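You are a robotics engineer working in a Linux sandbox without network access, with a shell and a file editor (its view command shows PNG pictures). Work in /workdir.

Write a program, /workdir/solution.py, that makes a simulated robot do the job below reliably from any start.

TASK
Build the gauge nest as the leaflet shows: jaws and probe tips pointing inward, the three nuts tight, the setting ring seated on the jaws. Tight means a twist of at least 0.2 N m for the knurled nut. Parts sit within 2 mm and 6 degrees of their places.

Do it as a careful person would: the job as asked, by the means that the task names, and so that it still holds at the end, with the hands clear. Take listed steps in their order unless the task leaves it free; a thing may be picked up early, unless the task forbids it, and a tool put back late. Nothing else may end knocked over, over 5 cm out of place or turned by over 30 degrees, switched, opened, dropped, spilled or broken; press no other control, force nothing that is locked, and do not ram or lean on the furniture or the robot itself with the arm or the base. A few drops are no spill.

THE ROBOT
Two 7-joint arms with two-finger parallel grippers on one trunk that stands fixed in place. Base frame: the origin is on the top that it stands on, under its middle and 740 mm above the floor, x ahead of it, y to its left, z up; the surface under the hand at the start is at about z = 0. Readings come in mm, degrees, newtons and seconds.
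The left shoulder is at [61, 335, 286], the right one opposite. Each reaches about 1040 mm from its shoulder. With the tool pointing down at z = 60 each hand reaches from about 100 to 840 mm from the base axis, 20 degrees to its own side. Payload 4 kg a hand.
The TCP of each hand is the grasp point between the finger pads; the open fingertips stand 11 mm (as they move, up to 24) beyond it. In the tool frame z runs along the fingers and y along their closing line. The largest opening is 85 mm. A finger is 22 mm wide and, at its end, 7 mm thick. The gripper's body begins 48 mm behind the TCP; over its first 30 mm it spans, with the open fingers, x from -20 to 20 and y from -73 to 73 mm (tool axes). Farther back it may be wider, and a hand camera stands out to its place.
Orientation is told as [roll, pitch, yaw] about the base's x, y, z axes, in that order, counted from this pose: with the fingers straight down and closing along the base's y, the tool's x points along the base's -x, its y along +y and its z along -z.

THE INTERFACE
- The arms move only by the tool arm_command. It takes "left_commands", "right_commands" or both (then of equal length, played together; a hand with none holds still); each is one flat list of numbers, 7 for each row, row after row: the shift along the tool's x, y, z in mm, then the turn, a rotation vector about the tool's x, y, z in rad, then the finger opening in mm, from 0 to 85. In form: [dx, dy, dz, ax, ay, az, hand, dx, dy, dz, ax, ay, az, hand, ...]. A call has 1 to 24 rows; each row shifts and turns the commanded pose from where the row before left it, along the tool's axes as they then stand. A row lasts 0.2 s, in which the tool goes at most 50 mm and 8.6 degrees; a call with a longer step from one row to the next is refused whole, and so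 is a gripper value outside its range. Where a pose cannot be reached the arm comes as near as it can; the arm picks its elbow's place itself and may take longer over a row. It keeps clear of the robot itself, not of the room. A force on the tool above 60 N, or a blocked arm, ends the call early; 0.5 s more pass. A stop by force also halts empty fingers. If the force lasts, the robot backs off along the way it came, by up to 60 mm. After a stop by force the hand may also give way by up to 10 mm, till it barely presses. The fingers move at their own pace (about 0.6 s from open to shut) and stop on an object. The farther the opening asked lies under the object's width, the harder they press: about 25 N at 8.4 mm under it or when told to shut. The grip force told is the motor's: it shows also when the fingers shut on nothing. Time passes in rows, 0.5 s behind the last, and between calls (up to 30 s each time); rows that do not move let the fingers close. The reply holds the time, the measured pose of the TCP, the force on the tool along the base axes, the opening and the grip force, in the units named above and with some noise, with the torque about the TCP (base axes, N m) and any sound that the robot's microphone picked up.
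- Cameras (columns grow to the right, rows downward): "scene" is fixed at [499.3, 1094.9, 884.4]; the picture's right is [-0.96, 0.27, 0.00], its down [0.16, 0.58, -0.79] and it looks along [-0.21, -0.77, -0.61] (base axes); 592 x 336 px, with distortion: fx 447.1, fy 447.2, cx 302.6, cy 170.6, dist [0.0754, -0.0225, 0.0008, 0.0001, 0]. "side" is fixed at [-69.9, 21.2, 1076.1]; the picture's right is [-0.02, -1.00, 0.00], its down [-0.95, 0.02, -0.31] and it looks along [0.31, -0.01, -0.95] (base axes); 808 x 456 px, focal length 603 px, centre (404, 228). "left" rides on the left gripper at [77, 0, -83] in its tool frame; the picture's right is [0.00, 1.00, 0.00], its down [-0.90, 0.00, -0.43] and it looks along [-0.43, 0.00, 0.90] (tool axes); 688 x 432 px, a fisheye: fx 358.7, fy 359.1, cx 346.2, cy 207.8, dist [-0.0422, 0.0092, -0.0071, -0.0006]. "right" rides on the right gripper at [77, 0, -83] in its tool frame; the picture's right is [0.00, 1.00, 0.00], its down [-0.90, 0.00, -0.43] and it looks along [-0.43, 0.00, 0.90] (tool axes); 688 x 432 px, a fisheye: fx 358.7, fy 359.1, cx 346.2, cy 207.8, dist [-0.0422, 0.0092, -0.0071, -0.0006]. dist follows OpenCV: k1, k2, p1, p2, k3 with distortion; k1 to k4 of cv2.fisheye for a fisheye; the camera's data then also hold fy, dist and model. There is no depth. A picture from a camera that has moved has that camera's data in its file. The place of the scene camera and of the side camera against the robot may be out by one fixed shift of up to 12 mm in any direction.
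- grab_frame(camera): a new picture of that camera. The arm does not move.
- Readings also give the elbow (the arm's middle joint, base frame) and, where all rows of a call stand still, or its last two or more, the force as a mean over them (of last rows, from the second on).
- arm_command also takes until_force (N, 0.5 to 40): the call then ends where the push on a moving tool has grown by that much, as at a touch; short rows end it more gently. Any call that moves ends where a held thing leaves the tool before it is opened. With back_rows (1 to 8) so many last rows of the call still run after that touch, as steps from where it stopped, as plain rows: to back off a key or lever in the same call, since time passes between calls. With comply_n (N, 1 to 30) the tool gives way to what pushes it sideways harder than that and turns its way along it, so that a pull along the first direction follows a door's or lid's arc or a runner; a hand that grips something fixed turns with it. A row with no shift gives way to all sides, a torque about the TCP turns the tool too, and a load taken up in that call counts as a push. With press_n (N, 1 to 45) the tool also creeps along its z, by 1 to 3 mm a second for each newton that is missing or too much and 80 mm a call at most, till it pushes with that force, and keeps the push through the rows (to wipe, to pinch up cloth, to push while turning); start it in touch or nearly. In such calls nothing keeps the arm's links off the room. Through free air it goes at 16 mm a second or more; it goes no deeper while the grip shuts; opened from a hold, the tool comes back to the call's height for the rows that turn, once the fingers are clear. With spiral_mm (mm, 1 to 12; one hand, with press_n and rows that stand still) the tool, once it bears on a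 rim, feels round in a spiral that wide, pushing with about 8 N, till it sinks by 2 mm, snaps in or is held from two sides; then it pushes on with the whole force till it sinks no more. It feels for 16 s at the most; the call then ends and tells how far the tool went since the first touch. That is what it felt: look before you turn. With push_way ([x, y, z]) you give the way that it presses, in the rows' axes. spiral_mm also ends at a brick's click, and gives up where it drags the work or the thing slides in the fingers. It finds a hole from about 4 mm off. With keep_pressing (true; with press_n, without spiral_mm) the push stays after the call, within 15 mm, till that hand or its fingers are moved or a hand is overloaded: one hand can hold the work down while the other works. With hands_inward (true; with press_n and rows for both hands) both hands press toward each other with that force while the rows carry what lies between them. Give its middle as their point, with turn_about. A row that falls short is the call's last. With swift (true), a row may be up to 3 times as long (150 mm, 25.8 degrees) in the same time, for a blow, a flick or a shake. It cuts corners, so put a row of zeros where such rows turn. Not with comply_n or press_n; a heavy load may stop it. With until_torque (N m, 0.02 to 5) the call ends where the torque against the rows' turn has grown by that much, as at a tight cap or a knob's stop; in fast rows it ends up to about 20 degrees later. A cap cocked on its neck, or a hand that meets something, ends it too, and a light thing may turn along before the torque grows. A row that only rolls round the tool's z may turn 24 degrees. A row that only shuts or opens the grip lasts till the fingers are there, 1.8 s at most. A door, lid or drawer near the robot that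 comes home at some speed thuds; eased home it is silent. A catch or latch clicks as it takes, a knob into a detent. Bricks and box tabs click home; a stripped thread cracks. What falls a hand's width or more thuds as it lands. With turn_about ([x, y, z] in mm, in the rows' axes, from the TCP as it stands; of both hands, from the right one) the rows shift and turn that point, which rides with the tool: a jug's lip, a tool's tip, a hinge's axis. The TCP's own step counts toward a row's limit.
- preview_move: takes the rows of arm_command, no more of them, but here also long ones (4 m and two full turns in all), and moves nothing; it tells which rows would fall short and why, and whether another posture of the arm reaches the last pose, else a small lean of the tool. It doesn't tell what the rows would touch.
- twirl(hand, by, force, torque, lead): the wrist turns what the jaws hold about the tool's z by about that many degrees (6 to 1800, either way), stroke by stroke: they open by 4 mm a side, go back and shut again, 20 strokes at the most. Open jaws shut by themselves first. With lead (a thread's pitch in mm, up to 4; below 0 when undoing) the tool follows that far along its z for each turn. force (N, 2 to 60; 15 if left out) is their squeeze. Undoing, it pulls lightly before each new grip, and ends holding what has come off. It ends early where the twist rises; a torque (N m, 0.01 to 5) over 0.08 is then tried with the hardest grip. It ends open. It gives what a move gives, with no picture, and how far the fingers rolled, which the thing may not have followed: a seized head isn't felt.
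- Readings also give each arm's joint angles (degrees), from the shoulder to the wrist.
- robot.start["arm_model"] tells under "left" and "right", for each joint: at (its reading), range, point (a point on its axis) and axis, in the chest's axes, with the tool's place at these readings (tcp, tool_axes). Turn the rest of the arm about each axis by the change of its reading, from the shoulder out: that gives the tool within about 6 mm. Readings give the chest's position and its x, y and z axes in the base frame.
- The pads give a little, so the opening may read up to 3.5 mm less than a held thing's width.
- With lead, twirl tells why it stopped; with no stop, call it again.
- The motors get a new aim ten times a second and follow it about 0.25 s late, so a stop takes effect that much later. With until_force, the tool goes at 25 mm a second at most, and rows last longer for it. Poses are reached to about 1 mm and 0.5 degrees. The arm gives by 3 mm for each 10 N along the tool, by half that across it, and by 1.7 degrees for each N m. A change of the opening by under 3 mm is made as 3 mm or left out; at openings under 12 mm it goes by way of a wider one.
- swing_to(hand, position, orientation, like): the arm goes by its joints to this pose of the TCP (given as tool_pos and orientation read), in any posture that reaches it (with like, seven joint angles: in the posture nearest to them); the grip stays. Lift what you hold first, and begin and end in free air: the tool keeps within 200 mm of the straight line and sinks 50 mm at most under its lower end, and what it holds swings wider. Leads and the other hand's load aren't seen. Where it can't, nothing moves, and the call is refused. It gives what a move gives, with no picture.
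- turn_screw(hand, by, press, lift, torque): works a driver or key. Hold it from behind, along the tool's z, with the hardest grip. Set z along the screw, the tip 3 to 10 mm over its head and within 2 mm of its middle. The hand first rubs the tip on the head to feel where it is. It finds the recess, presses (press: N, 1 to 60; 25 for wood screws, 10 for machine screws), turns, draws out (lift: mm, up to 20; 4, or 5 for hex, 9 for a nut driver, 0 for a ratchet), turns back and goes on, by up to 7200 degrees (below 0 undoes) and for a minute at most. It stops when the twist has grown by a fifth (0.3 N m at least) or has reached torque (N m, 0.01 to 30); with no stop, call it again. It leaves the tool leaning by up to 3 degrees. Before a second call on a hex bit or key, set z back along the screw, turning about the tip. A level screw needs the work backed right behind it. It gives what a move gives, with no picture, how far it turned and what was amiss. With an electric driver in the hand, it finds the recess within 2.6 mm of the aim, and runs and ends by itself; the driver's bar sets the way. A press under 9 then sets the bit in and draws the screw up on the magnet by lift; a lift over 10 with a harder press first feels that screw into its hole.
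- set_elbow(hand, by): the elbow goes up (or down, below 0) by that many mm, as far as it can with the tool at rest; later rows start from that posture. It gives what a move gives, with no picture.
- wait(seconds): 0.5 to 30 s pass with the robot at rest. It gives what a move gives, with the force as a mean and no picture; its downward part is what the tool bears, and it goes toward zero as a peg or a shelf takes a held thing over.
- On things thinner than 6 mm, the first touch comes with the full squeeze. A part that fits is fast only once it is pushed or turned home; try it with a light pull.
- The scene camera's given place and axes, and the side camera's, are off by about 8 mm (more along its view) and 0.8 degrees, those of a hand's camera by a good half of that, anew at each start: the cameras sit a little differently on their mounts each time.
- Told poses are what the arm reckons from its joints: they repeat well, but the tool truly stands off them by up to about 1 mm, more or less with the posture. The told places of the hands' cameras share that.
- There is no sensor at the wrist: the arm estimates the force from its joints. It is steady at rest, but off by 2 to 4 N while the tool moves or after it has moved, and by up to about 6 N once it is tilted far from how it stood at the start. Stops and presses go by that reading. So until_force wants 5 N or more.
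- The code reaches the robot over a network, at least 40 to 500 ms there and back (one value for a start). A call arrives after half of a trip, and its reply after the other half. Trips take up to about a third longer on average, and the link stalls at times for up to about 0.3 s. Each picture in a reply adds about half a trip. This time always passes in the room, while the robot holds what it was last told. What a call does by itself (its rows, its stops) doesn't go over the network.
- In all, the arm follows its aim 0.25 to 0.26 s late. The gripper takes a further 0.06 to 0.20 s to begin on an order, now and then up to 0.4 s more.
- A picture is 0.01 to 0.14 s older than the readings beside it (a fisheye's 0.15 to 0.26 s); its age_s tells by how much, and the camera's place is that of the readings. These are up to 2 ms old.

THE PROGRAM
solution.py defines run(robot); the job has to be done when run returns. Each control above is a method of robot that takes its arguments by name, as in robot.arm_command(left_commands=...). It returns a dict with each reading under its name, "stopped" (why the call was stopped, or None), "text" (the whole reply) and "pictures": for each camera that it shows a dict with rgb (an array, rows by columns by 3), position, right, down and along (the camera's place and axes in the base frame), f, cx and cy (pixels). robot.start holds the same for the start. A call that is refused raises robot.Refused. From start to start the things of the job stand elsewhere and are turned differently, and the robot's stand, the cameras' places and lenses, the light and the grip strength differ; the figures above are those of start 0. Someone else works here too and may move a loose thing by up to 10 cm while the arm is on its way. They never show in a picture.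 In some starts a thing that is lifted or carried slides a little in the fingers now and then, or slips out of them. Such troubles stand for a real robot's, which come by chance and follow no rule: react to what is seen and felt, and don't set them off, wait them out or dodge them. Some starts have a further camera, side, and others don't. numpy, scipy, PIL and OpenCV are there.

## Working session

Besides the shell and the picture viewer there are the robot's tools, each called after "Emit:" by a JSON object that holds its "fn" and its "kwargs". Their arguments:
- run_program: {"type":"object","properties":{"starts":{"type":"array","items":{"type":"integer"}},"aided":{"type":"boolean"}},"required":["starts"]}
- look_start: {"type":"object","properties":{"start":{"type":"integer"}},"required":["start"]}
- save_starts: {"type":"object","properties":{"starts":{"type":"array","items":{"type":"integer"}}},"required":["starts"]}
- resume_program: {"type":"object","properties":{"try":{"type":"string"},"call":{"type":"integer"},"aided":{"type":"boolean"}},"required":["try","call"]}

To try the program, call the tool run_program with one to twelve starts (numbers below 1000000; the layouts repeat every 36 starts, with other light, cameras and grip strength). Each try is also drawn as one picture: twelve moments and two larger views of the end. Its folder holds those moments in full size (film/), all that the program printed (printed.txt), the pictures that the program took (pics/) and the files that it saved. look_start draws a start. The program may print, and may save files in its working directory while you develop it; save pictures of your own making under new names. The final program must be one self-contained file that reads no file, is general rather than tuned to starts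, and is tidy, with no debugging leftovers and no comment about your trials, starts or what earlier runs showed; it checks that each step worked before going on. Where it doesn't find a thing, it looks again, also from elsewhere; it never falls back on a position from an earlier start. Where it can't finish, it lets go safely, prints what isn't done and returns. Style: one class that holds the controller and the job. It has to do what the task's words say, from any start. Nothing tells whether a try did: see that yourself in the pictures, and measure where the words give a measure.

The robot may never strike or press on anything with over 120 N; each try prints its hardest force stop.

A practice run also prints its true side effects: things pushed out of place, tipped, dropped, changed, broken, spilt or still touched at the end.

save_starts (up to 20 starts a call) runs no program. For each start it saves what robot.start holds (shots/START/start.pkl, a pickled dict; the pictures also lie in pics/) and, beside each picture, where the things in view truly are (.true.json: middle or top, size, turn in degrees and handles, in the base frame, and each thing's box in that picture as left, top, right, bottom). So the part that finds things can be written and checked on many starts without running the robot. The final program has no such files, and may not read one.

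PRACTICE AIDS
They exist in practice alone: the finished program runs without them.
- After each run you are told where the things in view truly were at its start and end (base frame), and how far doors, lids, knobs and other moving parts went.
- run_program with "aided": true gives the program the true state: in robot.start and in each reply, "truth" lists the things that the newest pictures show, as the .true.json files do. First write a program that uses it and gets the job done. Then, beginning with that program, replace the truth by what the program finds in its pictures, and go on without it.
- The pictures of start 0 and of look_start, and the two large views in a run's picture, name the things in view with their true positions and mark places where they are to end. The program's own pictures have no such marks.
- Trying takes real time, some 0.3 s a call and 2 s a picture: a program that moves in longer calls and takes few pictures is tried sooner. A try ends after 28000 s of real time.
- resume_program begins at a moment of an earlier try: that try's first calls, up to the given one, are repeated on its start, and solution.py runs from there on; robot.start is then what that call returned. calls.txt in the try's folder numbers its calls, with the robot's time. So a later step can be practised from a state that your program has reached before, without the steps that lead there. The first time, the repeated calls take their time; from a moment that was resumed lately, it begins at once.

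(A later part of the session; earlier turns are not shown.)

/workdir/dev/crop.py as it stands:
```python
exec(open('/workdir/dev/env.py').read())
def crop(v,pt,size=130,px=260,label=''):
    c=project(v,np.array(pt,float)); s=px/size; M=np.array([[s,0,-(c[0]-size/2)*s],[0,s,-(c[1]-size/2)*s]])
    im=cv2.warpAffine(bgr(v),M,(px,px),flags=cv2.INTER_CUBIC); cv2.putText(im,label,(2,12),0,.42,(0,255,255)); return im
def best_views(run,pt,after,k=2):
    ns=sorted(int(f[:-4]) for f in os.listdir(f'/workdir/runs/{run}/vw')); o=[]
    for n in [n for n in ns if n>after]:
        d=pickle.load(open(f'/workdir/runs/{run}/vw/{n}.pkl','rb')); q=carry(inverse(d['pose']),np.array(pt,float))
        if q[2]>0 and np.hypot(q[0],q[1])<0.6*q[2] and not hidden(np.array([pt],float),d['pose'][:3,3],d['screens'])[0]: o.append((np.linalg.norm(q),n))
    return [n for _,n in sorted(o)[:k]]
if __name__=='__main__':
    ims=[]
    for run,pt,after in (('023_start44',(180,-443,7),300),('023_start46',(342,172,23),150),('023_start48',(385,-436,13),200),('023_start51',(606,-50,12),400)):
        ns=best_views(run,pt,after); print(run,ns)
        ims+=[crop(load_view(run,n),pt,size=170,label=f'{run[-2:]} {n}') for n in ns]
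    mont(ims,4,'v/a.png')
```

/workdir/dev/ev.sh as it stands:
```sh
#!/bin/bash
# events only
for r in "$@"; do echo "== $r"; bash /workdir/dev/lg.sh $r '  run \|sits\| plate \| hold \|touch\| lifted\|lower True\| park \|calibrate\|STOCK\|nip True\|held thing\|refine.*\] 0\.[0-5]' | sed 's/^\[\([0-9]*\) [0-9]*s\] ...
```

```bash
cd /workdir; cat src/f_grasp.py; cat src/e_room.py; cat dev/q.py; W=130 bash dev/ev.sh 031_start72 | tail -45
```

```text
# ---------------------------------------------------------------- grasps

def span(first, last, gap=3.0):
    return np.arange(first, last + 0.1, gap)


def pinch(axis, width, enough, cost, *patches):
    """A way to pinch a part: the closing axis and the points that the pads may bear on, of which enough are wanted."""
    return Record(axis=axis, width=width, enough=enough, cost=cost, points=np.vstack([box_corners(*p) for p in patches]))


PINCHES = {
    'jaw': [pinch(Y, 22, 16, 0, (span(-21, 21), [0], span(3, 12)), ([6, 9], [0], span(15, 21))),
            pinch(X, 49, 14, 8, ([0], span(-9, 9), span(3, 12)))],
    'nut': [pinch(Y, 26, 7, 0, ([0], [0], span(4, 13, 1)))],
    'cradle': [pinch(Y, 24, 12, 0, (span(-21, 21), [0], span(3, 9)), ([-20, -17, 17, 20], [0], span(12, 33))),
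               pinch(X, 46, 16, 8, ([0], span(-9, 9), span(3, 21)))],
    'probe': [pinch(Y, 14, 10, 0, (span(-12, 12, 1.5), [0], [0])), pinch(X, 69, 1, 25, ([-1.2], [0], [0]))],
    'ring': [pinch(Y, 80, 6, 0, ([0], [0], span(2, 24, 2)))]}


def fitting_hold(tips, width, along=0.0, yaw=0.0, cost=0.0):
    """A way to hold a part for fitting, with the fingertips at a level on it; hold is the tool's pose in its frame."""
    return Record(hold=shift(along, 0, tips + tip_reach(width)) @ turn(Z, yaw) @ DOWN, width=width, cost=cost)


# For each kind: the holds for fitting, its like turns about z where it lies and on its seat, how far over its seat
# it is free, how high it may seem to stand when it is home, and its radius.
FITS = {
    'jaw': Record(holds=[fitting_hold(2.5, 22, along, yaw, 2 * abs(along)) for along in (-2, 6, -10) for yaw in (0, 180)],
                  spins=[0], turns=[0], free=23, high=2.5, radius=28),
    'nut': Record(holds=[fitting_hold(2.5, 26)], spins=range(0, 360, 15), turns=[0, 180], free=9, high=1.7, radius=15),
    'cradle': Record(holds=[fitting_hold(2.5, 46, yaw=90), fitting_hold(2.5, 24, cost=40)],
                     spins=[0, 180], turns=[0, 180], free=9, high=2.5, radius=30),
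    'probe': Record(holds=[fitting_hold(-5, 14, yaw=yaw) for yaw in (0, 180)],
                    spins=[0], turns=[0], free=16, high=2.5, radius=36),
    'ring': Record(holds=[fitting_hold(11.5, 80)], spins=range(0, 360, 15), turns=range(0, 360, 60), free=16, high=2.5,
                   radius=44)}
TILTS = (0, -8, 8, -16, 16, -27, 27, -36, 36, -45, 45, -54, 54, -63, 63)
HOVER, SQUEEZE = 70.0, 12.0
NUT_WIDTH, NUT_START = 26.0, 5.8          # a nut meets the thread this far over its seat
STROKE, TIGHT = 58.0, 0.21                # degrees for each grip on a nut; the twist to reach, N m


def cheapest(plans):
    return min(plans, key=lambda plan: plan.cost, default=None)


def hover_over(tool, share=1.0):
    """Where the hand waits before a grasp: back along the fingers and higher."""
    return shift(z=0.35 * share * HOVER) @ tool @ shift(z=-0.65 * share * HOVER)


def finger_points(width, opening):
    """Points on the fingers, over their way from the opening to the part's width, in tool axes."""
    return np.array([(x, side * y, tip_reach(width) - back)
                     for back, thick, half in ((0, 7, 11), (12, 11, 11), (24, 15, 11), (38, 30, 20))
                     for x in np.linspace(-half, half, 5) for side in (-1, 1)
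                     for y in np.linspace(width / 2 + 1, opening / 2 + thick, 3)])


def finger_costs(relief, tools, width):
    """For tool poses: the opening to come down with, and a cost for tight room that is infinite if there is none."""
    openings, costs, near = np.minimum(width + np.array([14.0, 7.0]), 85), [], relief[..., :6]
    for extra, opening in zip((0, 12), openings):
        points = finger_points(width, opening) @ tools[:, :3, :3].transpose(0, 2, 1) + tools[:, None, :3, 3]
        room = np.minimum(off_relief(near, points + 5 * Z).min(1), 7)
        costs.append(np.where(off_relief(near, points).min(1) > 0.9, extra + 5 * (7 - room), np.inf))
    return openings[np.argmin(costs, 0)], np.min(costs, 0)


def fitting_grasps(kind, pose, relief):
    """The grasps in which a part that lies at this pose can be fitted."""
    grasps = []
    for spin, (rank, way) in itertools.product(FITS[kind].spins, enumerate(FITS[kind].holds)):
        alike = pose @ turn(Z, spin)
        (opening,), (cost,) = finger_costs(relief, (alike @ way.hold)[None], way.width)
        if pose[2, 2] > 0.85 and cost < np.inf:
            grasps.append(Record(pose=alike, hold=way.hold, width=way.width, opening=opening, cost=cost + way.cost,
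                                 rest=grounded(kind, np.eye(4)), drop=0.0, rank=rank))
    return grasps


def hand_is_over_bench(tools):
    """Which tool poses keep the gripper's body and its camera well off the bench."""
    return (tools[:, 2, :3] @ HAND_BALLS[:, :3].T + tools[:, 2, 3:] - HAND_BALLS[:, 3]).min(1) > 13


def turns_from_upright(pose):
    return int(pose[2, 2] < 0.7) + int(pose[2, 2] < -0.7)


def pinch_holds(kind, pose, way, closing, tilt):
    """Tool poses in the part's frame that pinch it well at this closing direction and tilt, and their costs."""
    up = pose[2, :3]
    down = unit(closing * (closing @ up) - up)
    across, ahead = np.cross(closing, down), turn(closing, tilt)[:3, :3] @ down
    axes = np.column_stack([np.cross(closing, ahead), closing, ahead])
    corners, middle = np.vstack(SHAPES[kind].corners), way.points.mean(0)
    overhang = 11 * abs(axes[:, 0] @ up) + (way.width / 2 + 14) * abs(closing @ up)
    slides, levels = np.array(list(itertools.product(span(-21, 21), (2.5, 5, 8, 11, 14.5, 18, 22, 27, 33)))).T
    depths = ((corners @ up).min() + levels + overhang - middle @ up) / (down @ up)
    tips = middle + slides[:, None] * across + depths[:, None] * down
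    on_pad, body = (way.points - tips[:, None]) @ axes, (corners - tips[:, None]) @ axes
    covered = (np.abs(on_pad[..., 0]) < 9) & (on_pad[..., 2] < -2) & (on_pad[..., 2] > -34)
    count = covered.sum(1)
    good = (count >= 0.55 * way.enough) & ~((np.abs(body[..., 0]) < 22) & (body[..., 2] < -40)).any(1)
    lever = (covered @ ((way.points - middle) @ across)) / np.maximum(count, 1)
    costs = way.cost + 0.4 * abs(tilt) + np.abs(lever) + 0.2 * np.abs(slides) + 40 * (1 - np.minimum(count / way.enough, 1))
    holds = np.tile(np.eye(4), (len(tips), 1, 1))
    holds[:, :3, :3], holds[:, :3, 3] = axes, tips - tip_reach(way.width) * ahead
    return holds[good], costs[good]


def moving_grasps(kind, pose, relief):
    """The grasps in which a part can be moved or turned toward upright, the best first.

    Each tells how the part is to rest then, and how far it has to be held over the bench for the fingers' sake.
    """
    grasps = []
    ways = enumerate(itertools.product(PINCHES[kind], (1, -1), TILTS))
    for spin, (rank, (way, sign, tilt)) in itertools.product(FITS[kind].spins, ways):
        alike = pose @ turn(Z, spin)
        if abs(alike[2, :3] @ way.axis) > 0.45:
            continue
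        holds, costs = pinch_holds(kind, alike, way, sign * way.axis, tilt)
        if not len(holds):
            continue
        openings, room = finger_costs(relief, alike @ holds, way.width)
        room[~hand_is_over_bench(alike @ holds)] = np.inf
        for rest in KINDS[kind].rests:
            lean = np.degrees(np.arccos(np.clip(-(rest @ holds[0])[2, 2], -1, 1)))
            if lean > 65 or abs(rest[2, :3] @ way.axis) > 0.1 or turns_from_upright(rest) > turns_from_upright(pose):
                continue
            tools = grounded(kind, rest) @ holds
            drops = np.maximum(2 - (tools[:, 2] @ [[-11, 11], [0, 0], [tip_reach(way.width)] * 2, [1, 1]]).min(1), 0)
            totals = costs + room + 3 * drops + 0.3 * lean + 300 * turns_from_upright(rest)
            totals[(drops > 7) | ~hand_is_over_bench(tools)] = np.inf
            best = totals.argmin()
            if totals[best] < np.inf:
                grasps.append(Record(pose=alike, hold=holds[best], width=way.width, opening=openings[best],
                                     cost=totals[best], rest=grounded(kind, rest), drop=drops[best], rank=rank))
    return sorted(grasps, key=lambda grasp: grasp.cost)


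def drag_ways(kind, pose, relief):
    """The two free lines that lead a part farthest into the open."""
    corners, level, ways = corners_of(kind, pose), lowest(kind, pose), []
    for angle in range(0, 360, 30):
        line = carry(turn(Z, angle), 70 * X)
        end = middle_of(kind, pose) * [1, 1, 0] + line
        blocked = np.mean([relief[cells_of(corners + share * line)][:, 0] > level + 2 for share in np.linspace(0.2, 1, 9)])
        room = off_relief(relief, end + np.array([100 * Z, (level + 30) * Z])) @ [1, 2]
        ways.append(Record(line=line, cost=3000 * blocked - 2 * room + 0.5 * abs(end[0] - 330)))
    return sorted(ways, key=lambda way: way.cost)[:2]


def touches(kind, pose, relief):
    """Tool poses at which the shut fingers bear on the broadest high place of a part, and their costs."""
    heights, found = heights_of([(SHAPES[kind], pose)]), []
    top = np.unravel_index(cv2.GaussianBlur(heights.astype(np.float32), (0, 0), 3).argmax(), MAP_SIZE)
    for lean, bearing, roll in itertools.product((0, 20, 35, 50), range(0, 360, 30), range(0, 360, 90)):
        tool = turn(Z, bearing) @ turn(Y, lean) @ turn(Z, roll) @ DOWN
        tip = np.array([*-np.sign(tool[2, :2].round(2)) * (11, 7), tip_reach(0)])
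        tool = shift(*MAP_POINTS[top] + heights[top] * Z - carry(tool, tip)) @ tool
        if (lean or not roll) and off_relief(relief, carry(tool, finger_points(0, 0))).min() > 0.9:
            found.append(Record(tool=tool, cost=lean))
    return found
# ---------------------------------------------------------------- the bench, as a map of heights

CELL, MAP_CORNER, MAP_SIZE = 2.0, np.array([-120.0, -1400.0]), (480, 1200)
SPREADS = np.array([0, 1, 2, 3, 4, 5, 6, 8, 10, 12, 14, 17, 20, 23, 26, 30, 34, 38, 43, 50])
MAP_POINTS = np.dstack([np.indices(MAP_SIZE).transpose(1, 2, 0) * CELL + MAP_CORNER, np.zeros(MAP_SIZE)])


def cells_of(points):
    cells = np.clip(np.round((points[..., :2] - MAP_CORNER) / CELL).astype(int), 0, np.array(MAP_SIZE) - 1)
    return cells[..., 0], cells[..., 1]


def fill(chart, corners, value):
    outline = cv2.convexHull(np.round(16 * (corners[:, 1::-1] - MAP_CORNER[::-1]) / CELL).astype(np.int32))
    cv2.fillConvexPoly(chart, outline, value, shift=4)


def heights_of(things):
    """The map of heights for pairs of a shape and its pose."""
    heights = np.zeros(MAP_SIZE, np.int16)
    solids = [carry(pose, corners) for shape, pose in things for corners in shape.corners]
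    for corners in sorted(solids, key=lambda corners: corners[:, 2].max()):
        fill(heights, corners, int(np.ceil(corners[:, 2].max())))
    return heights


def square(side):
    return np.ones((int(side / CELL) | 1,) * 2, np.uint8)


def bench_extent(bare, shoulders):
    """The least and greatest x and y to which the bench is known to reach; walls may stand right behind."""
    solid = cv2.morphologyEx(bare.astype(np.uint8), cv2.MORPH_OPEN, square(30))
    known = np.vstack([MAP_POINTS[solid > 0], shoulders - 110, shoulders + 110, (640, 0, 0)])
    return known[:, :2].min(0), known[:, :2].max(0)


def unknown_heights(clear, extent):
    """Safe heights for all that is not known to be clear: small things are low, large ones lean back."""
    x, y, taken = MAP_POINTS[..., 0], MAP_POINTS[..., 1], (~clear).astype(np.uint8)
    taken = cv2.morphologyEx(taken, cv2.MORPH_OPEN, square(8))
    low = np.minimum(24 + 1.5 * CELL * cv2.distanceTransform(taken, cv2.DIST_L2, 3), 75)
    whole = taken | (cv2.morphologyEx(clear.astype(np.uint8), cv2.MORPH_OPEN, square(20)) == 0)
    large = cv2.morphologyEx(whole, cv2.MORPH_OPEN, square(130))
    for _ in range(5):
        large = cv2.dilate(large, square(20)) & whole
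    foot = cv2.erode(np.maximum.accumulate(np.where(large, 130, np.maximum(x, 130)), axis=0), np.ones((1, 21)))
    heights = np.where(large & (x > 130), np.minimum(8 + 2.1 * (x - foot), 280), taken * low)
    return np.where((y < extent[0][1]) | (y > extent[1][1]) | (x > extent[1][0]), 2000, heights).astype(np.int16)


def relief_of(heights):
    """For each cell, the greatest height within each of the SPREADS."""
    kernels = [cv2.getStructuringElement(kind, (3, 3)) for kind in (cv2.MORPH_CROSS, cv2.MORPH_RECT)]
    layers = []
    for spread in range(SPREADS[-1] + 1):
        if spread in SPREADS:
            layers.append(heights)
        heights = cv2.dilate(heights, kernels[spread % 2])
    return cv2.merge(layers)


def off_relief(relief, points):
    """Distance of points from all that stands on the bench, and from the bench itself."""
    aside = np.r_[0, SPREADS[:relief.shape[-1]] + 0.5] * CELL
    above = np.maximum(points[..., 2:] - relief[cells_of(points)], 0)
    return np.minimum(np.hypot(aside[:-1], above).min(-1), aside[-1])


exec(open('/workdir/dev/why.py').read())
import zlib
run='031_start72'; d=pickle.loads(zlib.decompress(open('runs/'+last_state(run),'rb').read())); print(last_state(run),d['hand'],d['refused'],len(d['misses']))
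b=offline(last_state(run)); p=b.loose('probe')[0]; print(len(b.misses_on(p)),[ (q.kind,q.pose[:3,3].round()) for q in b.loose()])
dp=b.drag_plan(p); print(dp.hand,dp.cost,dp.start[:3,2],dp.start[:3,3]); print(b.joints('left'),b.parked)
415 rf cradle [0.2 0.1 0.5 -0.1 0.2 -0] 1.13 [-0.4 0.92 -0.02 31.76]
415 ! no way to grasp a cradle
418 rf cradle [-0.1 0 0.3 0.1 -0.1 0] 1.15 [-0.4 0.92 -0.02 31.76]
418 ! no way to grasp a cradle
418 DRAG right cradle [327 118 32.] [-70 0 0.] [0 0 -1.] -136
423 dragged [242 130.2 54.4] F [2 1 0.] Mz 0.01 w 0.0 err [-70.6 -
431 rf cradle [0.5 0 -0.3 0 0 0] 1.01 [0 1 0 23.8]
437 P right cradle [301 116 24.] tilt 27 w 46 cost 119 MOVE
441 rf cradle [-0.5 0 1 0 -0.2 -0] 1.19 [0 1 0 23.8]
451 rel [180 200 0.] None
453 P right cradle [180 200 0.] tilt 0 w 46 cost 77 seat 1
458 rf cradle [-0.4 -1.2 0 0 0 0.1] 1.13
468 rel [261 112 12.] 1
475 rf cradle [-0.6 0 0.1 0 -0.1 -0] 1.03 [0 1 0 11.8]
475 ! no way to grasp a cradle
478 rf cradle [0.2 0 0.1 0 0.3 0] 1.16 [0 1 0 11.8]
478 ! no way to grasp a cradle
478 DRAG right cradle [405 -158 12.] [-61 35 0.] [0 0 -1.] -261
483 dragged [359 -116.6 47.4] F [1 1 11.] Mz -0.08 w 0.0 err [-59.
491 rf cradle [-0.1 0 0.3 0 -0.1 -0] 1.08 [0 1 0 11.8]
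491 rf cradle [-0.1 0 0.3 0 0 0] 1.08 [0 1 0 11.8]
497 P right cradle [346 -123 12.] tilt 27 w 46 cost 74 MOVE
501 rf cradle [0 0 0.4 0 0 0] 1.17 [0 1 0 11.8]
512 rel [220 -20 0.] None
514 P right cradle [220 -20 0.] tilt 0 w 46 cost 109 seat 0
519 rf cradle [-0.8 -0.5 0 0 0 -0] 1.11
530 rel [377 179 12.] 0
534 P right probe [303 -192 7.] tilt 0 w 14 cost 57 seat 1
538 rf probe [-2 -0.1 0 0 0 -0.4] 1.29
548 rel [259 112 39.] 1
552 P right probe [409 -204 7.] tilt 0 w 14 cost 56 seat 2
556 ! a probe is no longer where it was seen
578 rf probe [0.3 -1.6 0 0 0 -0.7] 0.93
578 P left probe [247 -345 7.] tilt 16 w 69 cost 130 MOVE
584 rf probe [-0.8 -0.7 0 0 0 2] 1.1
592 rel [300 -80 7.] None
594 P left probe [300 -80 7.] tilt 0 w 14 cost 50 seat 2
598 rf probe [0.4 4.3 0 0 0 3.6] 1.25
604 ! TOSSED probe [310 -20 111.]
610 rf probe [0.2 -0.1 0 0 0 -0.2] 1.64
616 P left probe [271 -70 7.] tilt 0 w 14 cost 48 seat 2
620 rf probe [0.3 0.4 0 0 0 0.1] 1.35
630 rel [376 45 39.] 2
634 ! no way to grasp a probe x40
637 END ['1 x fit a probe', '1 x fit a ring'] cpu 217.133259681
```

```bash
cd /workdir; grep -n -i "probe\|inspect" runs/031_start72/log.txt | sed -n '/\[552 /,/\[616 /p' | cut -c1-150 | head -40; grep -c . runs/031_start72/log.txt; grep STOCK runs/031_start72/log.txt; tail -5 runs/031_start72/log.txt | cut -c1-160; cat dev/why.py | head -40
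```

```text
275:[552 1128s]  sits probe 0.78
276:[552 1128s] PICK right probe [ 409. -204.    7.] tilt 0 w 14 cost 56 seat 2
277:[556 1136s]  refine probe [0. 0. 0. 0. 0. 0.] 0.0
278:[556 1136s] SETBACK a probe is no longer where it was seen
279:[559 1140s] inspect right [ 409. -204.    0.] 270 -> [ 413. -206.  174.]
280:[562 1148s] inspect right [ 409. -204.    0.] 270 -> [ 409. -201.  174.]
281:[562 1148s]  sits probe None
282:[562 1148s]  sits probe 0.0
283:[565 1162s] inspect right [ 409. -204.    0.] 400 -> [ 387. -240.  298.]
284:[565 1162s]  sits probe None
285:[565 1162s]  sits probe 0.0
286:[568 1167s] inspect right [ 409. -204.    0.] 400 -> [ 407. -246.  298.]
287:[568 1167s]  sits probe None
288:[568 1167s]  sits probe 0.0
289:[571 1170s] inspect right [ 400. -200.    0.] 430 -> [ 398. -251.  327.]
290:[574 1174s] inspect right [ 420. -400.    0.] 430 -> [ 374. -424.  327.]
291:[578 1189s] inspect right [ 488. -542.    0.] 260 -> [ 490. -499.  159.]
292:[578 1189s]  refine probe [ 0.3 -1.6  0.   0.   0.  -0.7] 0.93
293:[578 1189s] PICK left probe [ 247. -345.    7.] tilt 16 w 69 cost 130 MOVE
295:[584 1210s]  refine probe [-0.8 -0.7  0.   0.   0.   2. ] 1.1
298:[594 1226s] PICK left probe [300. -80.   7.] tilt 0 w 14 cost 50 seat 2
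299:[598 1234s]  refine probe [0.4 4.3 0.  0.  0.  3.6] 1.25
301:[604 1249s] SETBACK TOSSED probe [310. -20. 111.]
302:[607 1257s] inspect left [310. -20.   0.] 270 -> [308. -18. 168.]
303:[610 1265s] inspect left [310. -20.   0.] 270 -> [310. -23. 167.]
304:[610 1265s]  sits probe 0.0
305:[610 1265s]  sits probe 0.0
306:[610 1265s]  refine probe [ 0.2 -0.1  0.   0.   0.  -0.2] 1.64
307:[613 1269s] inspect left [338. 112.   0.] 290 -> [344. 113. 187.]
308:[616 1277s] inspect left [338. 112.   0.] 290 -> [335. 107. 187.]
403
[25 91s] STOCK c(433,-291)1.22 c(124,32)1.31 c(501,-349)1.25 j(429,194)0.99 j(279,307)1.23 j(192,165)1.23 n(276,3)1.22 n(164,-348)1.28 n(147,-236)1.07 p(409,-204)1.65 p(303,-192)1.56 p(247,-345)1.33 r(449,-110)1.47 (array([ -52., -548.]), array([750., 994.]))
[634 1304s] SETBACK no way to grasp a probe
[634 1304s] inspect left [ 489. -543.    0.] 260 -> None
[634 1304s] SETBACK no way to grasp a probe
[637 1325s] park left [135. 753. 320.] [-103.8   20.2  -33.7   83.1   10.9   80.2  169.5]
[637 1325s] END ['1 x fit a probe', '1 x fit a ring'] cpu 217.133259681
__name__='x'; exec(open('/workdir/dev/crop.py').read())
def why(b,p):
    R=b.relief_without(p); G=moving_grasps(p.kind,p.pose,R); G0=moving_grasps(p.kind,p.pose,0*R)
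    o=f'{p.kind} {p.pose[:3,3].round()} {p.pose[2,:3].round(2)} fit {len(fitting_grasps(p.kind,p.pose,R))} mv {len(G)}/{len(G0)}'
    for h in HANDS:
        ik=[postures(b.arms[h],g.pose@g.hold)[0] for g in G]
        best=max([b.clearance(h,q,False).max() for q in ik if len(q)],default=-99)
        o+=f' | {h[0]}: ik {sum(len(q)>0 for q in ik)} gap {best:.0f} pick {sum(bool(b.pick_plan(h,p,g)) for g in G)}'
    return o
def last_state(run): return run+'/st/%d.pz'%max(int(f[:-3]) for f in os.listdir(f'/workdir/runs/{run}/st'))
```

```bash
cd /workdir; cat src/f_find.py
```

```text
# ---------------------------------------------------------------- colours

def chroma_of(view):
    """For each pixel: how green and how blue it is, whatever its brightness."""
    light = np.log(cv2.GaussianBlur(view.image, (0, 0), 0.8) + 4)
    return light @ np.array([[-0.7, 1.0, -0.3], [-1.0, 0.0, 1.0]], np.float32).T


def bench_tint(view):
    """The bench's chroma in this camera: that of the greenest large surface in a wide view."""
    chroma = chroma_of(view)[(view.light > 25) & ~view.clipped]
    counts, greens, blues = np.histogram2d(*chroma.T, bins=120, range=((-0.3, 0.3), (-0.8, 0.8)))
    counts = cv2.GaussianBlur(counts, (0, 0), 1.5)
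    peaks = np.argwhere((counts == cv2.dilate(counts, np.ones((7, 7)))) & (counts > 0.08 * counts.max()))
    green, blue = peaks[peaks[:, 0].argmax()]
    return np.array([greens[green:green + 2].mean(), blues[blue:blue + 2].mean()], np.float32)


def colours_of(view, tint):
    """For each pixel, from 0 to 1: how much it looks like the bench and like each of the parts' colours."""
    green, blue = cv2.split(chroma_of(view) - tint)
    bench = ramp(green, -0.055, -0.03) * ramp(green, 0.09, 0.06) * ramp(np.abs(blue), 0.16, 0.1)
    return {'bench': bench * ramp(view.light, 8, 16) * ~view.clipped,
            'brass': ramp(blue, -0.35, -0.7) * ramp(green, -0.6, -0.4) * ramp(green, 0.3, 0.15),
            'blue': ramp(blue, 0.25, 0.6),
            'green': ramp(green, 0.08, 0.2) * ramp(blue, 0.15, 0.0) * ramp(blue, -0.65, -0.45),
            'grey': ramp(green, -0.03, -0.055) * ramp(np.abs(blue + 0.04), 0.3, 0.2)}


def open_pixels(view):
    """Which pixels the gripper and the robot's own body leave free."""
    height, width = view.clipped.shape
    px = np.dstack(np.meshgrid(np.arange(1.5, width, 4), np.arange(1.5, height, 4)))
    points = on_level(view, px, 0.0).reshape(-1, 3)
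    free = in_picture(view, px, 1) & ~hidden(points, view.pose[:3, 3], view.screens).reshape(px.shape[:2])
    return cv2.resize(free.astype(np.float32), (width, height), interpolation=cv2.INTER_LINEAR)


def seen_on_map(view):
    """Which cells of the map the view shows well, and which it shows to be bare bench."""
    px, rays = project(view, MAP_POINTS), view.pose[:3, 3] - MAP_POINTS
    ranges = np.linalg.norm(rays, axis=-1)
    shown = in_picture(view, px) & (sample(view.free, px) > 0.9) & (rays[..., 2] > 0.55 * ranges)
    bench = cv2.morphologyEx(view.colours['bench'], cv2.MORPH_OPEN, np.ones((5, 5)))
    return shown & (ranges < 580) & (rays[..., 2] > 0.68 * ranges), shown & (sample(bench, px) > 0.5)


def round_kernel(inner, outer, cell):
    reach = int(outer / cell)
    radius = cell * np.hypot(*np.mgrid[-reach:reach + 1, -reach:reach + 1])
    inside = (radius >= inner) & (radius <= outer)
    return (inside / inside.sum()).astype(np.float32)


def find_plate(views, seen, bare):
    """The place of the large disc with bare bench around it whose rim a view bears out, or None."""
    disc = cv2.filter2D((seen & ~bare).astype(np.float32), -1, round_kernel(0, PLATE_RADIUS - 6, CELL))
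    rim = cv2.filter2D(bare.astype(np.float32), -1, round_kernel(PLATE_RADIUS + 4, PLATE_RADIUS + 30, CELL))
    for middle in MAP_POINTS[(disc + rim == cv2.dilate(disc + rim, square(100))) & (disc > 0.8) & (rim > 0.5)]:
        for view in views:
            x, support = fit_edges(lambda x: [(view, PLATE_RIM, shift(*middle + x))], (10, 10, 10), (20, 12, 8, 5, 3, 2))
            if support > 0.6 and seen_edges(view, PLATE_RIM, shift(*middle + x)).share > 0.6:
                return shift(*(middle + x)[:2])
    return None


# ---------------------------------------------------------------- finding parts

# For each kind: its colour, the place on it that this colour marks, the radii between which the colour
# shows and those between which it does not, its axis if it is round, and the ways it can lie.
KINDS = {
    'jaw': Record(count=3, fair=0.75, colour='grey', mark=(0, 0, 9), inner=(0, 11), outer=(33, 43), axis=None,
                  rests=[np.eye(4), turn(X, 90), turn(X, -90), turn(Y, -18) @ turn(X, 180), turn(Y, 90), turn(Y, -90)]),
    'nut': Record(count=3, fair=0.78, colour='brass', mark=(0, 0, 7), inner=(0, 11), outer=(21, 29), axis=Z,
                  rests=[np.eye(4), turn(Y, 180), turn(Y, 90)]),
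    'cradle': Record(count=3, fair=0.72, colour='blue', mark=(0, 0, 14), inner=(0, 14), outer=(42, 52), axis=None,
                     rests=[np.eye(4), turn(X, 90), turn(X, 180), turn(Y, 90)]),
    'probe': Record(count=3, fair=0.42, colour='green', mark=(-31, 0, 0), inner=(0, 4), outer=(11, 16), axis=X,
                    rests=[np.eye(4)]),
    'ring': Record(count=1, fair=0.55, colour='grey', mark=(0, 0, 13), inner=(31, 41), outer=(54, 64), axis=Z,
                   rests=[np.eye(4)])}


SURE, DOUBTFUL = 0.8, 0.6          # scores


def new_part(kind, pose, score=1.0, views=()):
    """A part: where it is, how well and in which views it was seen, its seat, and whether it is tight there."""
    return Record(kind=kind, pose=pose, score=score, views=list(views), seat=None, tight=False)


def corners_of(kind, pose):
    return carry(pose, np.vstack(SHAPES[kind].corners))


def lowest(kind, pose):
    return corners_of(kind, pose)[:, 2].min()


def grounded(kind, rest):
    return shift(z=-lowest(kind, rest)) @ rest


def middle_of(kind, pose):
    corners = np.vstack(SHAPES[kind].corners)
    return carry(pose, (corners.min(0) + corners.max(0)) / 2)


def off_plate(plate, points):
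    """Distance from the plate's rim; below zero on the plate."""
    return np.linalg.norm(points[..., :2] - plate[:2, 3], axis=-1) - PLATE_RADIUS


def levelled(kind, pose):
    """The same place of a round part that lies on its side, told with its y level."""
    axis = KINDS[kind].axis
    if axis is None or abs(pose[2, :3] @ axis) > 0.8:
        return pose
    return min((pose @ turn(axis, roll) for roll in range(360)), key=lambda p: 9 * abs(p[2, 1]) - p[2, 2])


def shade_of(part):
    """The cells that a part covers, or hides in its last view."""
    corners, shade = corners_of(part.kind, part.pose), np.zeros(MAP_SIZE, np.uint8)
    if part.views:
        eye = part.views[-1].pose[:3, 3]
        corners = np.vstack([corners, eye + (corners - eye) * eye[2] / (eye[2] - corners[:, 2:])])
    fill(shade, corners, 1)
    return cv2.dilate(shade, square(14)) > 0


def marks_in(view, kind, plate, region):
    """Pixels where a patch of this kind's colour and size stands out, the clearest first."""
    near = np.abs(MAP_POINTS[..., :2] - view.pose[:2, 3]).max(-1) < 1.3 * view.pose[2, 3]
    window = np.ix_(near.any(1), near.any(0))
    points, traits = MAP_POINTS[window], KINDS[kind]
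    px = project(view, points)
    shown = in_picture(view, px) * sample(view.free, px)
    colour = sample(view.colours[traits.colour], px)
    if traits.colour == 'grey':
        light = np.clip(40 * np.log(sample(view.light, px) + 4), 0, 255).astype(np.uint8)
        unlike = ramp(np.abs(light - cv2.medianBlur(light, 35).astype(np.float32)), 4, 14)
        colour *= np.where(off_plate(plate, on_level(view, px, PLATE_TOP)) < 2, unlike, 1)

    def mean_between(radii):
        kernel = round_kernel(*radii, CELL)
        return cv2.filter2D(colour * shown, -1, kernel) / np.maximum(cv2.filter2D(shown, -1, kernel), 0.6)
    contrast = cv2.GaussianBlur(mean_between(traits.inner) - mean_between(traits.outer), (0, 0), 1.0)
    peaks = (contrast == cv2.dilate(contrast, square(30))) & (contrast > 0.3) & (shown > 0.9) & region[window]
    return px[peaks][np.argsort(-contrast[peaks])]


def edge_maps(view):
    """For eight directions: how near each pixel lies to an image edge across that direction."""
    if not hasattr(view, 'edges'):
        gx, gy = (cv2.Sobel(view.image, -1, *order, scale=0.125) for order in ((1, 0), (0, 1)))
        gain = 80 / (12 + cv2.blur(view.light, (5, 5)))
        slopes = [gain * np.linalg.norm(gx * float(np.cos(a)) + gy * float(np.sin(a)), axis=2)
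                  for a in np.arange(8) * np.pi / 8]
        slack = np.ones((max(int(2.2 * view.focal[0] / view.pose[2, 3]) | 1, 1),) * 2)
        view.edges = np.array([cv2.blur(cv2.dilate(ramp(slopes[k] - 0.7 * slopes[k - 4], 1.5, 9), slack), (3, 3))
                               for k in range(8)], np.float16)
    return view.edges


def inner_points(shape):
    return np.vstack([c.mean(0) + 0.6 * (c[::max(len(c) // 8, 1)] - c.mean(0)) for c in shape.corners])


def slid(view, kind, pose, reach):
    """A pose shifted across the view, within a reach, to where it meets the most edges; with a rough score."""
    maps, edges, middle = edge_maps(view), seen_edges(view, SHAPES[kind], pose), middle_of(kind, pose)
    if edges.share < 0.5:
        return pose, 0.0
    steps = np.unique(np.round(np.linspace(-reach, reach, 21) * view.focal[0] / distance(view.pose, pose)).astype(int))
    slides = np.dstack(np.meshgrid(steps, steps)).reshape(-1, 2)
    bins = np.round(np.arctan2(*edges.normals.T[::-1]) * 8 / np.pi).astype(int) % 8
    at = np.clip(np.round(edges.px).astype(int)[:, None] + slides, 0, np.array(maps.shape[:0:-1]) - 1)
    scores = maps[bins[:, None], at[..., 1], at[..., 0]].mean(0, np.float32)
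    body = project(view, carry(pose, inner_points(SHAPES[kind])))
    scores *= 1 - sample(view.colours['bench'], body[:, None] + slides).mean(0)
    return shift(*on_level(view, project(view, middle) + slides[scores.argmax()], middle[2]) - middle) @ pose, scores.max()


def best_of(fits, count):
    """The best few of some pairs of a pose and a score."""
    return sorted(fits, key=lambda fit: -fit[1])[:count]


def guesses_at(view, kind, px, level, rest):
    """Poses of a part that rests in this way at this level with its mark near this pixel, each with a rough score."""
    traits, rest = KINDS[kind], shift(z=level) @ grounded(kind, rest)
    upright = traits.axis is not None and abs(rest[2, :3] @ traits.axis) > 0.9
    for yaw in [0] if upright else range(0, 360, 6 if kind == 'probe' else 10):
        mark = carry(turn(Z, yaw) @ rest, traits.mark)
        yield slid(view, kind, shift(*on_level(view, px, mark[2]) - mark) @ turn(Z, yaw) @ rest, 4 if kind == 'probe' else 13)


def silhouette(view, shape, pose):
    mask = np.zeros(view.clipped.shape, np.uint8)
    for corners in shape.corners:
        px = np.clip(project(view, carry(pose, corners)), -2000, 2000)
        cv2.fillConvexPoly(mask, cv2.convexHull(np.round(16 * px).astype(np.int32)), 1, shift=4)
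    return mask


def outline_score(view, kind, pose, plate):
    """How well a part's colour fills its silhouette, with the bench or the plate around it."""
    body = silhouette(view, SHAPES[kind], pose)
    band = np.ones((2 * max(round(2.5 * view.focal[0] / distance(view.pose, pose)), 2) + 1,) * 2)
    near = cv2.dilate(body, band)
    around = (cv2.dilate(near, band) > near) & (view.free > 0.5)
    inside = (cv2.erode(body, np.ones((3, 3))) > 0) & (view.free > 0.5)
    if not inside.any() or not around.any():
        return 0.0
    colour = view.colours[KINDS[kind].colour]
    if kind == 'probe':        # bright steel, but for its tail
        colour = 1 - np.max([view.colours[name] for name in ('bench', 'brass', 'blue')], axis=0)
    if kind == 'jaw':          # its upright faces mirror the bench, darkly
        colour = np.maximum(colour, ramp(view.light / np.median(view.light[around]), 0.65, 0.5))
    ground = np.maximum(view.colours['bench'], silhouette(view, PLATE_RIM, plate))
    return float(ramp(np.maximum(colour, view.clipped)[inside].mean(), 0.4, 0.85) * ramp(ground[around].mean(), 0.2, 0.5))


def clutter(view, kind, pose):
    """The share of a part's plain faces on which the picture shows edges."""
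    columns, rows = np.round(seen_edges(view, SHAPES[kind], pose).px).astype(int).T
    lines = np.zeros(view.clipped.shape, np.uint8)
    lines[rows, columns] = 1
    faces = cv2.erode(silhouette(view, SHAPES[kind], pose), np.ones((5, 5))) > cv2.dilate(lines, np.ones((7, 7)))
    slopes = cv2.magnitude(*np.gradient(80 * np.log(view.light + 12)))[faces & (view.free > 0.5)]
    return ramp(slopes, 3, 7).sum() / (len(slopes) + 10)


def lacks_mark(views, kind, pose):
    """Whether the views show the place of a part's mark, but none of them its colour there."""
    mark = carry(pose, [KINDS[kind].mark])
    colours = [sample(cv2.blur(view.colours[KINDS[kind].colour], (5, 5)), project(view, mark))[0] for view in views
               if in_picture(view, project(view, mark))[0] and not hidden(mark, view.pose[:3, 3], view.screens)[0]]
    return max(colours, default=1.0) < 0.2


def fit_part(views, kind, pose, plate, flat=True, reaches=(4, 3, 2, 2)):
    """Refines a part's pose, on its level or in all ways; gives it with a score, which is 1 for a fair match."""
    middle, shape = middle_of(kind, pose), SHAPES[kind]

    def placed(x):
        six = [x[0], x[1], 0, 0, 0, x[2]] if flat else x
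        return shift(*middle) @ nudge(six) @ shift(*-middle) @ pose
    spread = (4, 4, 8) if flat else (4, 4, 4, 10, 10, 10)
    x, support = fit_edges(lambda x: [(view, shape, placed(x)) for view in views], spread, reaches)
    if kind == 'nut' and pose[2, 2] < -0.7:          # only its boss tells an upturned nut from an upright one
        support *= 1.35 if max(edge_support(view, NUT_BOSS, placed(x)) for view in views) > 0.18 else 0.6
    if kind not in ('nut', 'probe'):
        support *= 1 - 0.5 * ramp(np.mean([clutter(view, kind, placed(x)) for view in views]), 0.08, 0.22)
    outline = np.mean([outline_score(view, kind, placed(x), plate) for view in views])
    shown = max(seen_edges(view, shape, placed(x)).share for view in views)
    return placed(x), float(support * outline * ramp(shown, 0.3, 0.9)) / KINDS[kind].fair


def fits_propped(views, kind, pose, seen_in, plate):
    """Poses and scores for a part that seems to be at this pose in one view, but may lean or lie on top of something."""
    middle, tilts = middle_of(kind, pose), range(-45, 46, 15)
    leans = [(*tilt, yaw) for tilt in itertools.product(tilts, tilts) for yaw in (-12, 0, 12) if np.hypot(*tilt) < 50]
    guesses = [slid(seen_in, kind, shift(*middle) @ turn(lean, 1) @ shift(*-middle) @ pose, 10) for lean in leans]
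    ray = seen_in.pose[:3, 3] - middle
    for (guess, _), rise in itertools.product([(pose, 0), *best_of(guesses, 7)], (0, 7, 14, 22, 31)):
        found, score = fit_part(views, kind, shift(*rise * ray / ray[2]) @ guess, plate, False, (7, 5, 3, 2, 2))
        if score > DOUBTFUL and lowest(kind, found) > -3:
            yield levelled(kind, shift(z=max(-lowest(kind, found), 0)) @ found), score


def fit_resting(view, kind, px, plate, rests):
    """The best pose and score for a part that rests on the bench or the plate with its mark near this pixel."""
    off = off_plate(plate, on_level(view, px, PLATE_TOP))
    levels = [0.0] * int(off > -15) + [PLATE_TOP] * int(off < 15)
    fits = [fit_part([view], kind, pose, plate) for level in levels for rest in rests
            for pose, score in best_of(guesses_at(view, kind, px, level, rest), 3)
            if score > 0.25 and outline_score(view, kind, pose, plate) > 0]
    return max(fits, key=lambda fit: fit[1], default=(None, 0.0))


def parts_in(view, kind, plate, region, rests):
    """What looks like parts of this kind, resting in one of these ways, in a region of the map."""
    fits = [fit_resting(view, kind, px, plate, rests) for px in marks_in(view, kind, plate, region)[:10]]
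    return [new_part(kind, pose, score, [view]) for pose, score in fits if score > 0]


def reaches_into(one, other):
    points = carry(inverse(other.pose) @ one.pose, inner_points(SHAPES[one.kind]))
    return any((points @ solid[:, :3].T + solid[:, 3] < -2).all(1).any() for solid in SHAPES[other.kind].solids)


def lie_alike(kind, a, b):
    """Whether two poses put a part in the same place with the same side up."""
    axis = KINDS[kind].axis
    tilt = np.linalg.norm(a[2, :3] - b[2, :3]) if axis is None else np.linalg.norm((a - b)[:3, :3] @ axis)
    return tilt < 0.14 and np.linalg.norm(middle_of(kind, a) - middle_of(kind, b)) < 3.5
```

```bash
cd /workdir; cat src/a_head.py src/b_shape0.py src/b_shape1.py
```

```text
"""Builds the gauge nest: jaws, nuts, cradles, probes and the setting ring, in the leaflet's order.

Lengths are in mm and poses are 4 x 4 matrices, in the base frame unless a name says otherwise.
The hand cameras are calibrated on the nest plate; parts are found by colour and located by
fitting edge models; arm postures are planned against a model of the bench.
"""
import collections
import heapq
import itertools
from types import SimpleNamespace as Record

import cv2
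import numpy as np
from scipy.spatial import ConvexHull
from scipy.spatial.transform import Rotation

HANDS = ('left', 'right')
X, Y, Z = np.eye(3)


# ---------------------------------------------------------------- poses

def shift(x=0.0, y=0.0, z=0.0):
    pose = np.eye(4)
    pose[:3, 3] = x, y, z
    return pose


def turn(axis, degrees):
    pose = np.eye(4)
    pose[:3, :3] = cv2.Rodrigues(np.asarray(axis, float) * np.radians(degrees))[0]
    return pose


def nudge(six):
    """The pose of a shift (mm) and a rotation vector (degrees)."""
    return shift(*six[:3]) @ turn(six[3:], 1.0)


def inverse(pose):
    out = np.eye(4)
    out[:3, :3] = pose[:3, :3].T
    out[:3, 3] = -pose[:3, :3].T @ pose[:3, 3]
    return out


def carry(pose, points):
    return np.asarray(points, float) @ pose[:3, :3].T + pose[:3, 3]


def rotation_between(a, b):
    """Rotation vector (degrees, in a's axes) that takes pose a to pose b."""
    return np.degrees(Rotation.from_matrix(a[:3, :3].T @ b[:3, :3]).as_rotvec())


def angle_between(a, b):
    return float(np.linalg.norm(rotation_between(a, b)))


def distance(a, b):
    return float(np.linalg.norm(a[:3, 3] - b[:3, 3]))


def heading(pose):
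    return float(np.degrees(np.arctan2(pose[1, 0], pose[0, 0])))


def unit(v):
    return v / np.maximum(np.linalg.norm(v, axis=-1, keepdims=True), 1e-9)


def ramp(values, zero, one):
    return np.clip((values - zero) / (one - zero), 0, 1)


DOWN = turn(Y, 180)          # the tool pointing straight down, at orientation [0, 0, 0]


# ---------------------------------------------------------------- shapes

def new_shape():
    return Record(points=np.zeros((0, 3)), tangents=np.zeros((0, 3)), rods=[], solids=[], corners=[])


def add_edges(shape, points, tangents):
    shape.points = np.vstack([shape.points, points])
    shape.tangents = np.vstack([shape.tangents, np.broadcast_to(tangents, np.shape(points))])


def spaced(length, gap):
    count = max(1, round(length / gap + 0.01))
    return (np.arange(count) + 0.5) / count


def add_line(shape, a, b, gap=2.0):
    a, b = np.array(a, float), np.array(b, float)
    add_edges(shape, a + spaced(np.linalg.norm(b - a), gap)[:, None] * (b - a), unit(b - a))


def add_loop(shape, corners, gap=2.0):
    for a, b in zip(corners, np.roll(corners, -1, 0)):
        add_line(shape, a, b, gap)


def circle(centre, axis, radius, shares):
    first = Y if abs(axis[0]) > 0.5 else X
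    angle = 2 * np.pi * np.asarray(shares)[:, None]
    spokes = np.cos(angle) * first + np.sin(angle) * np.cross(axis, first)
    return np.asarray(centre, float) + radius * spokes, np.cross(axis, spokes)


def add_circle(shape, centre, axis, radius, gap=1.5):
    add_edges(shape, *circle(centre, axis, radius, spaced(2 * np.pi * radius, gap)))


def box_corners(xs, ys, zs):
    return np.array(list(itertools.product(xs, ys, zs)), float)


def solid_of(corners, inset=0.15):
    """The planes of the corners' convex hull, set in a little so that it does not hide its own edges."""
    planes = ConvexHull(corners).equations
    return planes[np.unique(planes.round(5), axis=0, return_index=True)[1]] + [0, 0, 0, inset]


def add_solid(shape, corners):
    shape.solids.append(solid_of(corners))
    shape.corners.append(np.asarray(corners, float))


def add_rod(shape, start, axis, radius, length, gap=1.5, ends=(0, 1)):
    start = np.array(start, float)
    shape.rods.append((start, axis, radius, spaced(length, gap) * length))
    for end in ends:
        add_circle(shape, start + end * length * axis, axis, radius, gap)
    add_solid(shape, np.vstack([circle(start + end * length * axis, axis, radius, np.arange(20) / 20)[0]
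                                for end in (0, 1)]))


# The plate's frame lies on the bench under its middle, with x through a stud. A part's x points inward
# when it is fitted, and its frame lies under its middle (a probe's on its axis).
PLATE_RADIUS, PLATE_TOP = 107.6, 12.0
STUD_CIRCLE, STUD_TOP, DOWEL_CIRCLE, PIN_TOP = 64.0, 35.0, 36.0, 21.0
CRADLE_CIRCLE, CRADLE_HOLES = 78.0, 9.0
JAW_CIRCLE, JAW_STEP, JAW_WALL = 52.4, 14.0, 23.0
PROBE_LEVEL = 27.2


def rim_shape():
    shape = new_shape()
    for z in (0, PLATE_TOP - 0.2):
        add_circle(shape, (0, 0, z), Z, PLATE_RADIUS, 4)
    add_solid(shape, np.vstack([circle((0, 0, z), Z, PLATE_RADIUS, np.arange(48) / 48)[0]
                                for z in (0, PLATE_TOP - 0.2)]))
    return shape


def plate_shape():
    shape = rim_shape()
    add_loop(shape, np.array([(x, y, PLATE_TOP) for x, y in ((8, 20), (-8, 20), (-8, -20), (8, -20))]), 1.0)
    for angle in (0, 120, 240):
        spoke = turn(Z, angle)[:3, 0]
        for radius in (DOWEL_CIRCLE, -CRADLE_CIRCLE - CRADLE_HOLES, -CRADLE_CIRCLE + CRADLE_HOLES):
            add_rod(shape, radius * spoke + PLATE_TOP * Z, Z, 2.45, 6.5, 1.0, ends=(0,))
        add_solid(shape, np.vstack([circle(STUD_CIRCLE * spoke + z * Z, Z, 3.2, np.arange(8) / 8)[0]
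                                    for z in (PLATE_TOP, STUD_TOP)]))
    for side in (-1, 1):
        add_line(shape, (side * 127.7, -11.8, 4), (side * 127.7, 11.8, 4))
        for y in (-11.8, 11.8):
            add_line(shape, (side * 109, y, 4), (side * 127.7, y, 4))
        add_solid(shape, box_corners((side * 100, side * 127.7), (-11.8, 11.8), (0, 4)))
        add_solid(shape, box_corners((side * 113, side * 123), (-5, 5), (0, 9)))
    return shape


def jaw_shape():
    shape, half, end = new_shape(), 10.85, 24.45
    wall = [(11.9, JAW_STEP), (11.9, 19), (8.85, JAW_WALL), (3.35, JAW_WALL), (3.35, JAW_STEP)]
    profile = [(-end, 0), (end, 0), (end, JAW_STEP - 0.2)] + wall + [(-end, JAW_STEP - 0.2)]
    for y in (-half, half):
        add_loop(shape, np.array([(x, y, z) for x, z in profile]))
    for x, z in profile:
        add_line(shape, (x, -half, z), (x, half, z))
    add_solid(shape, box_corners((-end, end), (-half, half), (0, JAW_STEP - 0.2)))
    add_solid(shape, [(x, y, z) for x, z in wall[1:4] + [(3.35, 0), (11.9, 0)] for y in (-half, half)])
    for radius, hole in ((STUD_CIRCLE, 3.5), (DOWEL_CIRCLE, 2.85)):
        for z in (0, JAW_STEP - 0.2):
            add_circle(shape, (JAW_CIRCLE - radius, 0, z), Z, hole, 0.8)
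    return shape


def boss_shape():
    shape = new_shape()
    add_rod(shape, (0, 0, 0), Z, 8.2, 3.3, ends=(0,))
    return shape


def nut_shape():
    shape = boss_shape()
    add_rod(shape, (0, 0, 4.5), Z, 12.7, 8, ends=(0,))
    for rim, bore in ((3.3, 0.1), (13.9, 12.5)):
        add_circle(shape, (0, 0, rim), Z, 11.9)
        add_circle(shape, (0, 0, bore), Z, 3.3, 0.7)
    shape.corners.append(circle((0, 0, 14), Z, 11.9, np.arange(20) / 20)[0])
    return shape


def cradle_shape():
    shape, half, end, inner, floor = new_shape(), 11.8, 22.85, 14.85, 12.0
    post = [(half, 35.2), (7.3, 35.2), (4.3, 31.3), (4.3, 23.3)]
    fork = post + [(-y, z) for y, z in post[::-1]]
    for side in (-1, 1):
        add_loop(shape, np.array([(side * end, y, z) for y, z in fork + [(-half, 0), (half, 0)]]))
        add_loop(shape, np.array([(side * inner, y, z) for y, z in fork + [(-half, floor), (half, floor)]]))
        for y, z in fork:
            add_line(shape, (side * inner, y, z), (side * end, y, z))
        add_line(shape, (-end, side * half, 0), (end, side * half, 0))
        add_line(shape, (-inner, side * half, floor), (inner, side * half, floor))
        for z in (0, floor):
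            add_circle(shape, (side * CRADLE_HOLES, 0, z), Z, 2.95, 0.8)
        add_solid(shape, box_corners((side * inner, side * end), (-half, half), (0, 23.3)))
        for flank in (-1, 1):
            add_solid(shape, [(side * x, flank * y, z) for x in (inner, end)
                              for y, z in post[:3] + [(4.3, 0), (half, 0)]])
    add_solid(shape, box_corners((-end, end), (-half, half), (0, floor)))
    return shape


def probe_shape():
    shape = new_shape()
    for start, end, radius, ends in ((-35.6, -26.5, 5.4, (0, 1)), (-26.5, -13.5, 3.75, ()),
                                     (-13.5, 13.5, 6.9, (0, 1)), (13.5, 25.7, 3.75, (1,)), (25.7, 33.2, 2.0, (1,))):
        add_rod(shape, (start, 0, 0), X, radius, end - start, ends=ends)
    return shape


def ring_shape():
    shape = new_shape()
    for z in (0, 26):
        for radius in (39.3, 30.6):
            add_circle(shape, (0, 0, z), Z, radius, 3)
    shape.rods.append((np.zeros(3), Z, 40.0, spaced(26, 3) * 26))
    for k in range(12):
        add_solid(shape, np.vstack([circle((0, 0, z), Z, radius, np.array([k, k + 1]) / 12)[0]
                                    for z in (0, 26) for radius in (39.3, 31.6)]))
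    return shape


PLATE_RIM, PLATE, NUT_BOSS = rim_shape(), plate_shape(), boss_shape()
SHAPES = {'jaw': jaw_shape(), 'nut': nut_shape(), 'cradle': cradle_shape(), 'probe': probe_shape(),
          'ring': ring_shape()}


def seats_of(kind):
    """The places of this kind of part in the plate's frame."""
    if kind == 'ring':
        return [shift(z=PLATE_TOP + JAW_STEP)]
    first, radius, level = {'jaw': (0, JAW_CIRCLE, 0), 'nut': (0, STUD_CIRCLE, JAW_STEP),
                            'cradle': (60, CRADLE_CIRCLE, 0), 'probe': (60, CRADLE_CIRCLE, PROBE_LEVEL)}[kind]
    return [turn(Z, first + 120 * k) @ shift(radius, 0, PLATE_TOP + level) @ turn(Z, 180) for k in range(3)]


# ---------------------------------------------------------------- the gripper, in tool axes

def tip_reach(opening):
    """How far the fingertips stand beyond the TCP."""
    return float(np.interp(opening, [0, 14, 26, 40, 60, 72, 85], [24.1, 24.0, 23.8, 22.5, 18.8, 15.5, 10.7]))


def finger_screens(opening):
    """Solids that cover the gripper, as far as its camera sees it."""
    half, tip, solids = opening / 2, tip_reach(opening), []
    for side in (-1, 1):
        solids.append(solid_of(box_corners((-11.7, 11.7), (side * (half + 0.3), side * (half + 8)), (tip - 40, tip + 1))))
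        solids.append(solid_of(box_corners((-10, 10), (side * (half + 5), side * (half + 17)), (tip - 45, tip - 5))))
        solids.append(solid_of(box_corners((-23, 23), (side * (half - 2), side * (half + 34)), (-90, tip - 36))))
    solids.append(solid_of(box_corners((-26, 26), (-60, 60), (-90, -38))))
    return solids
```

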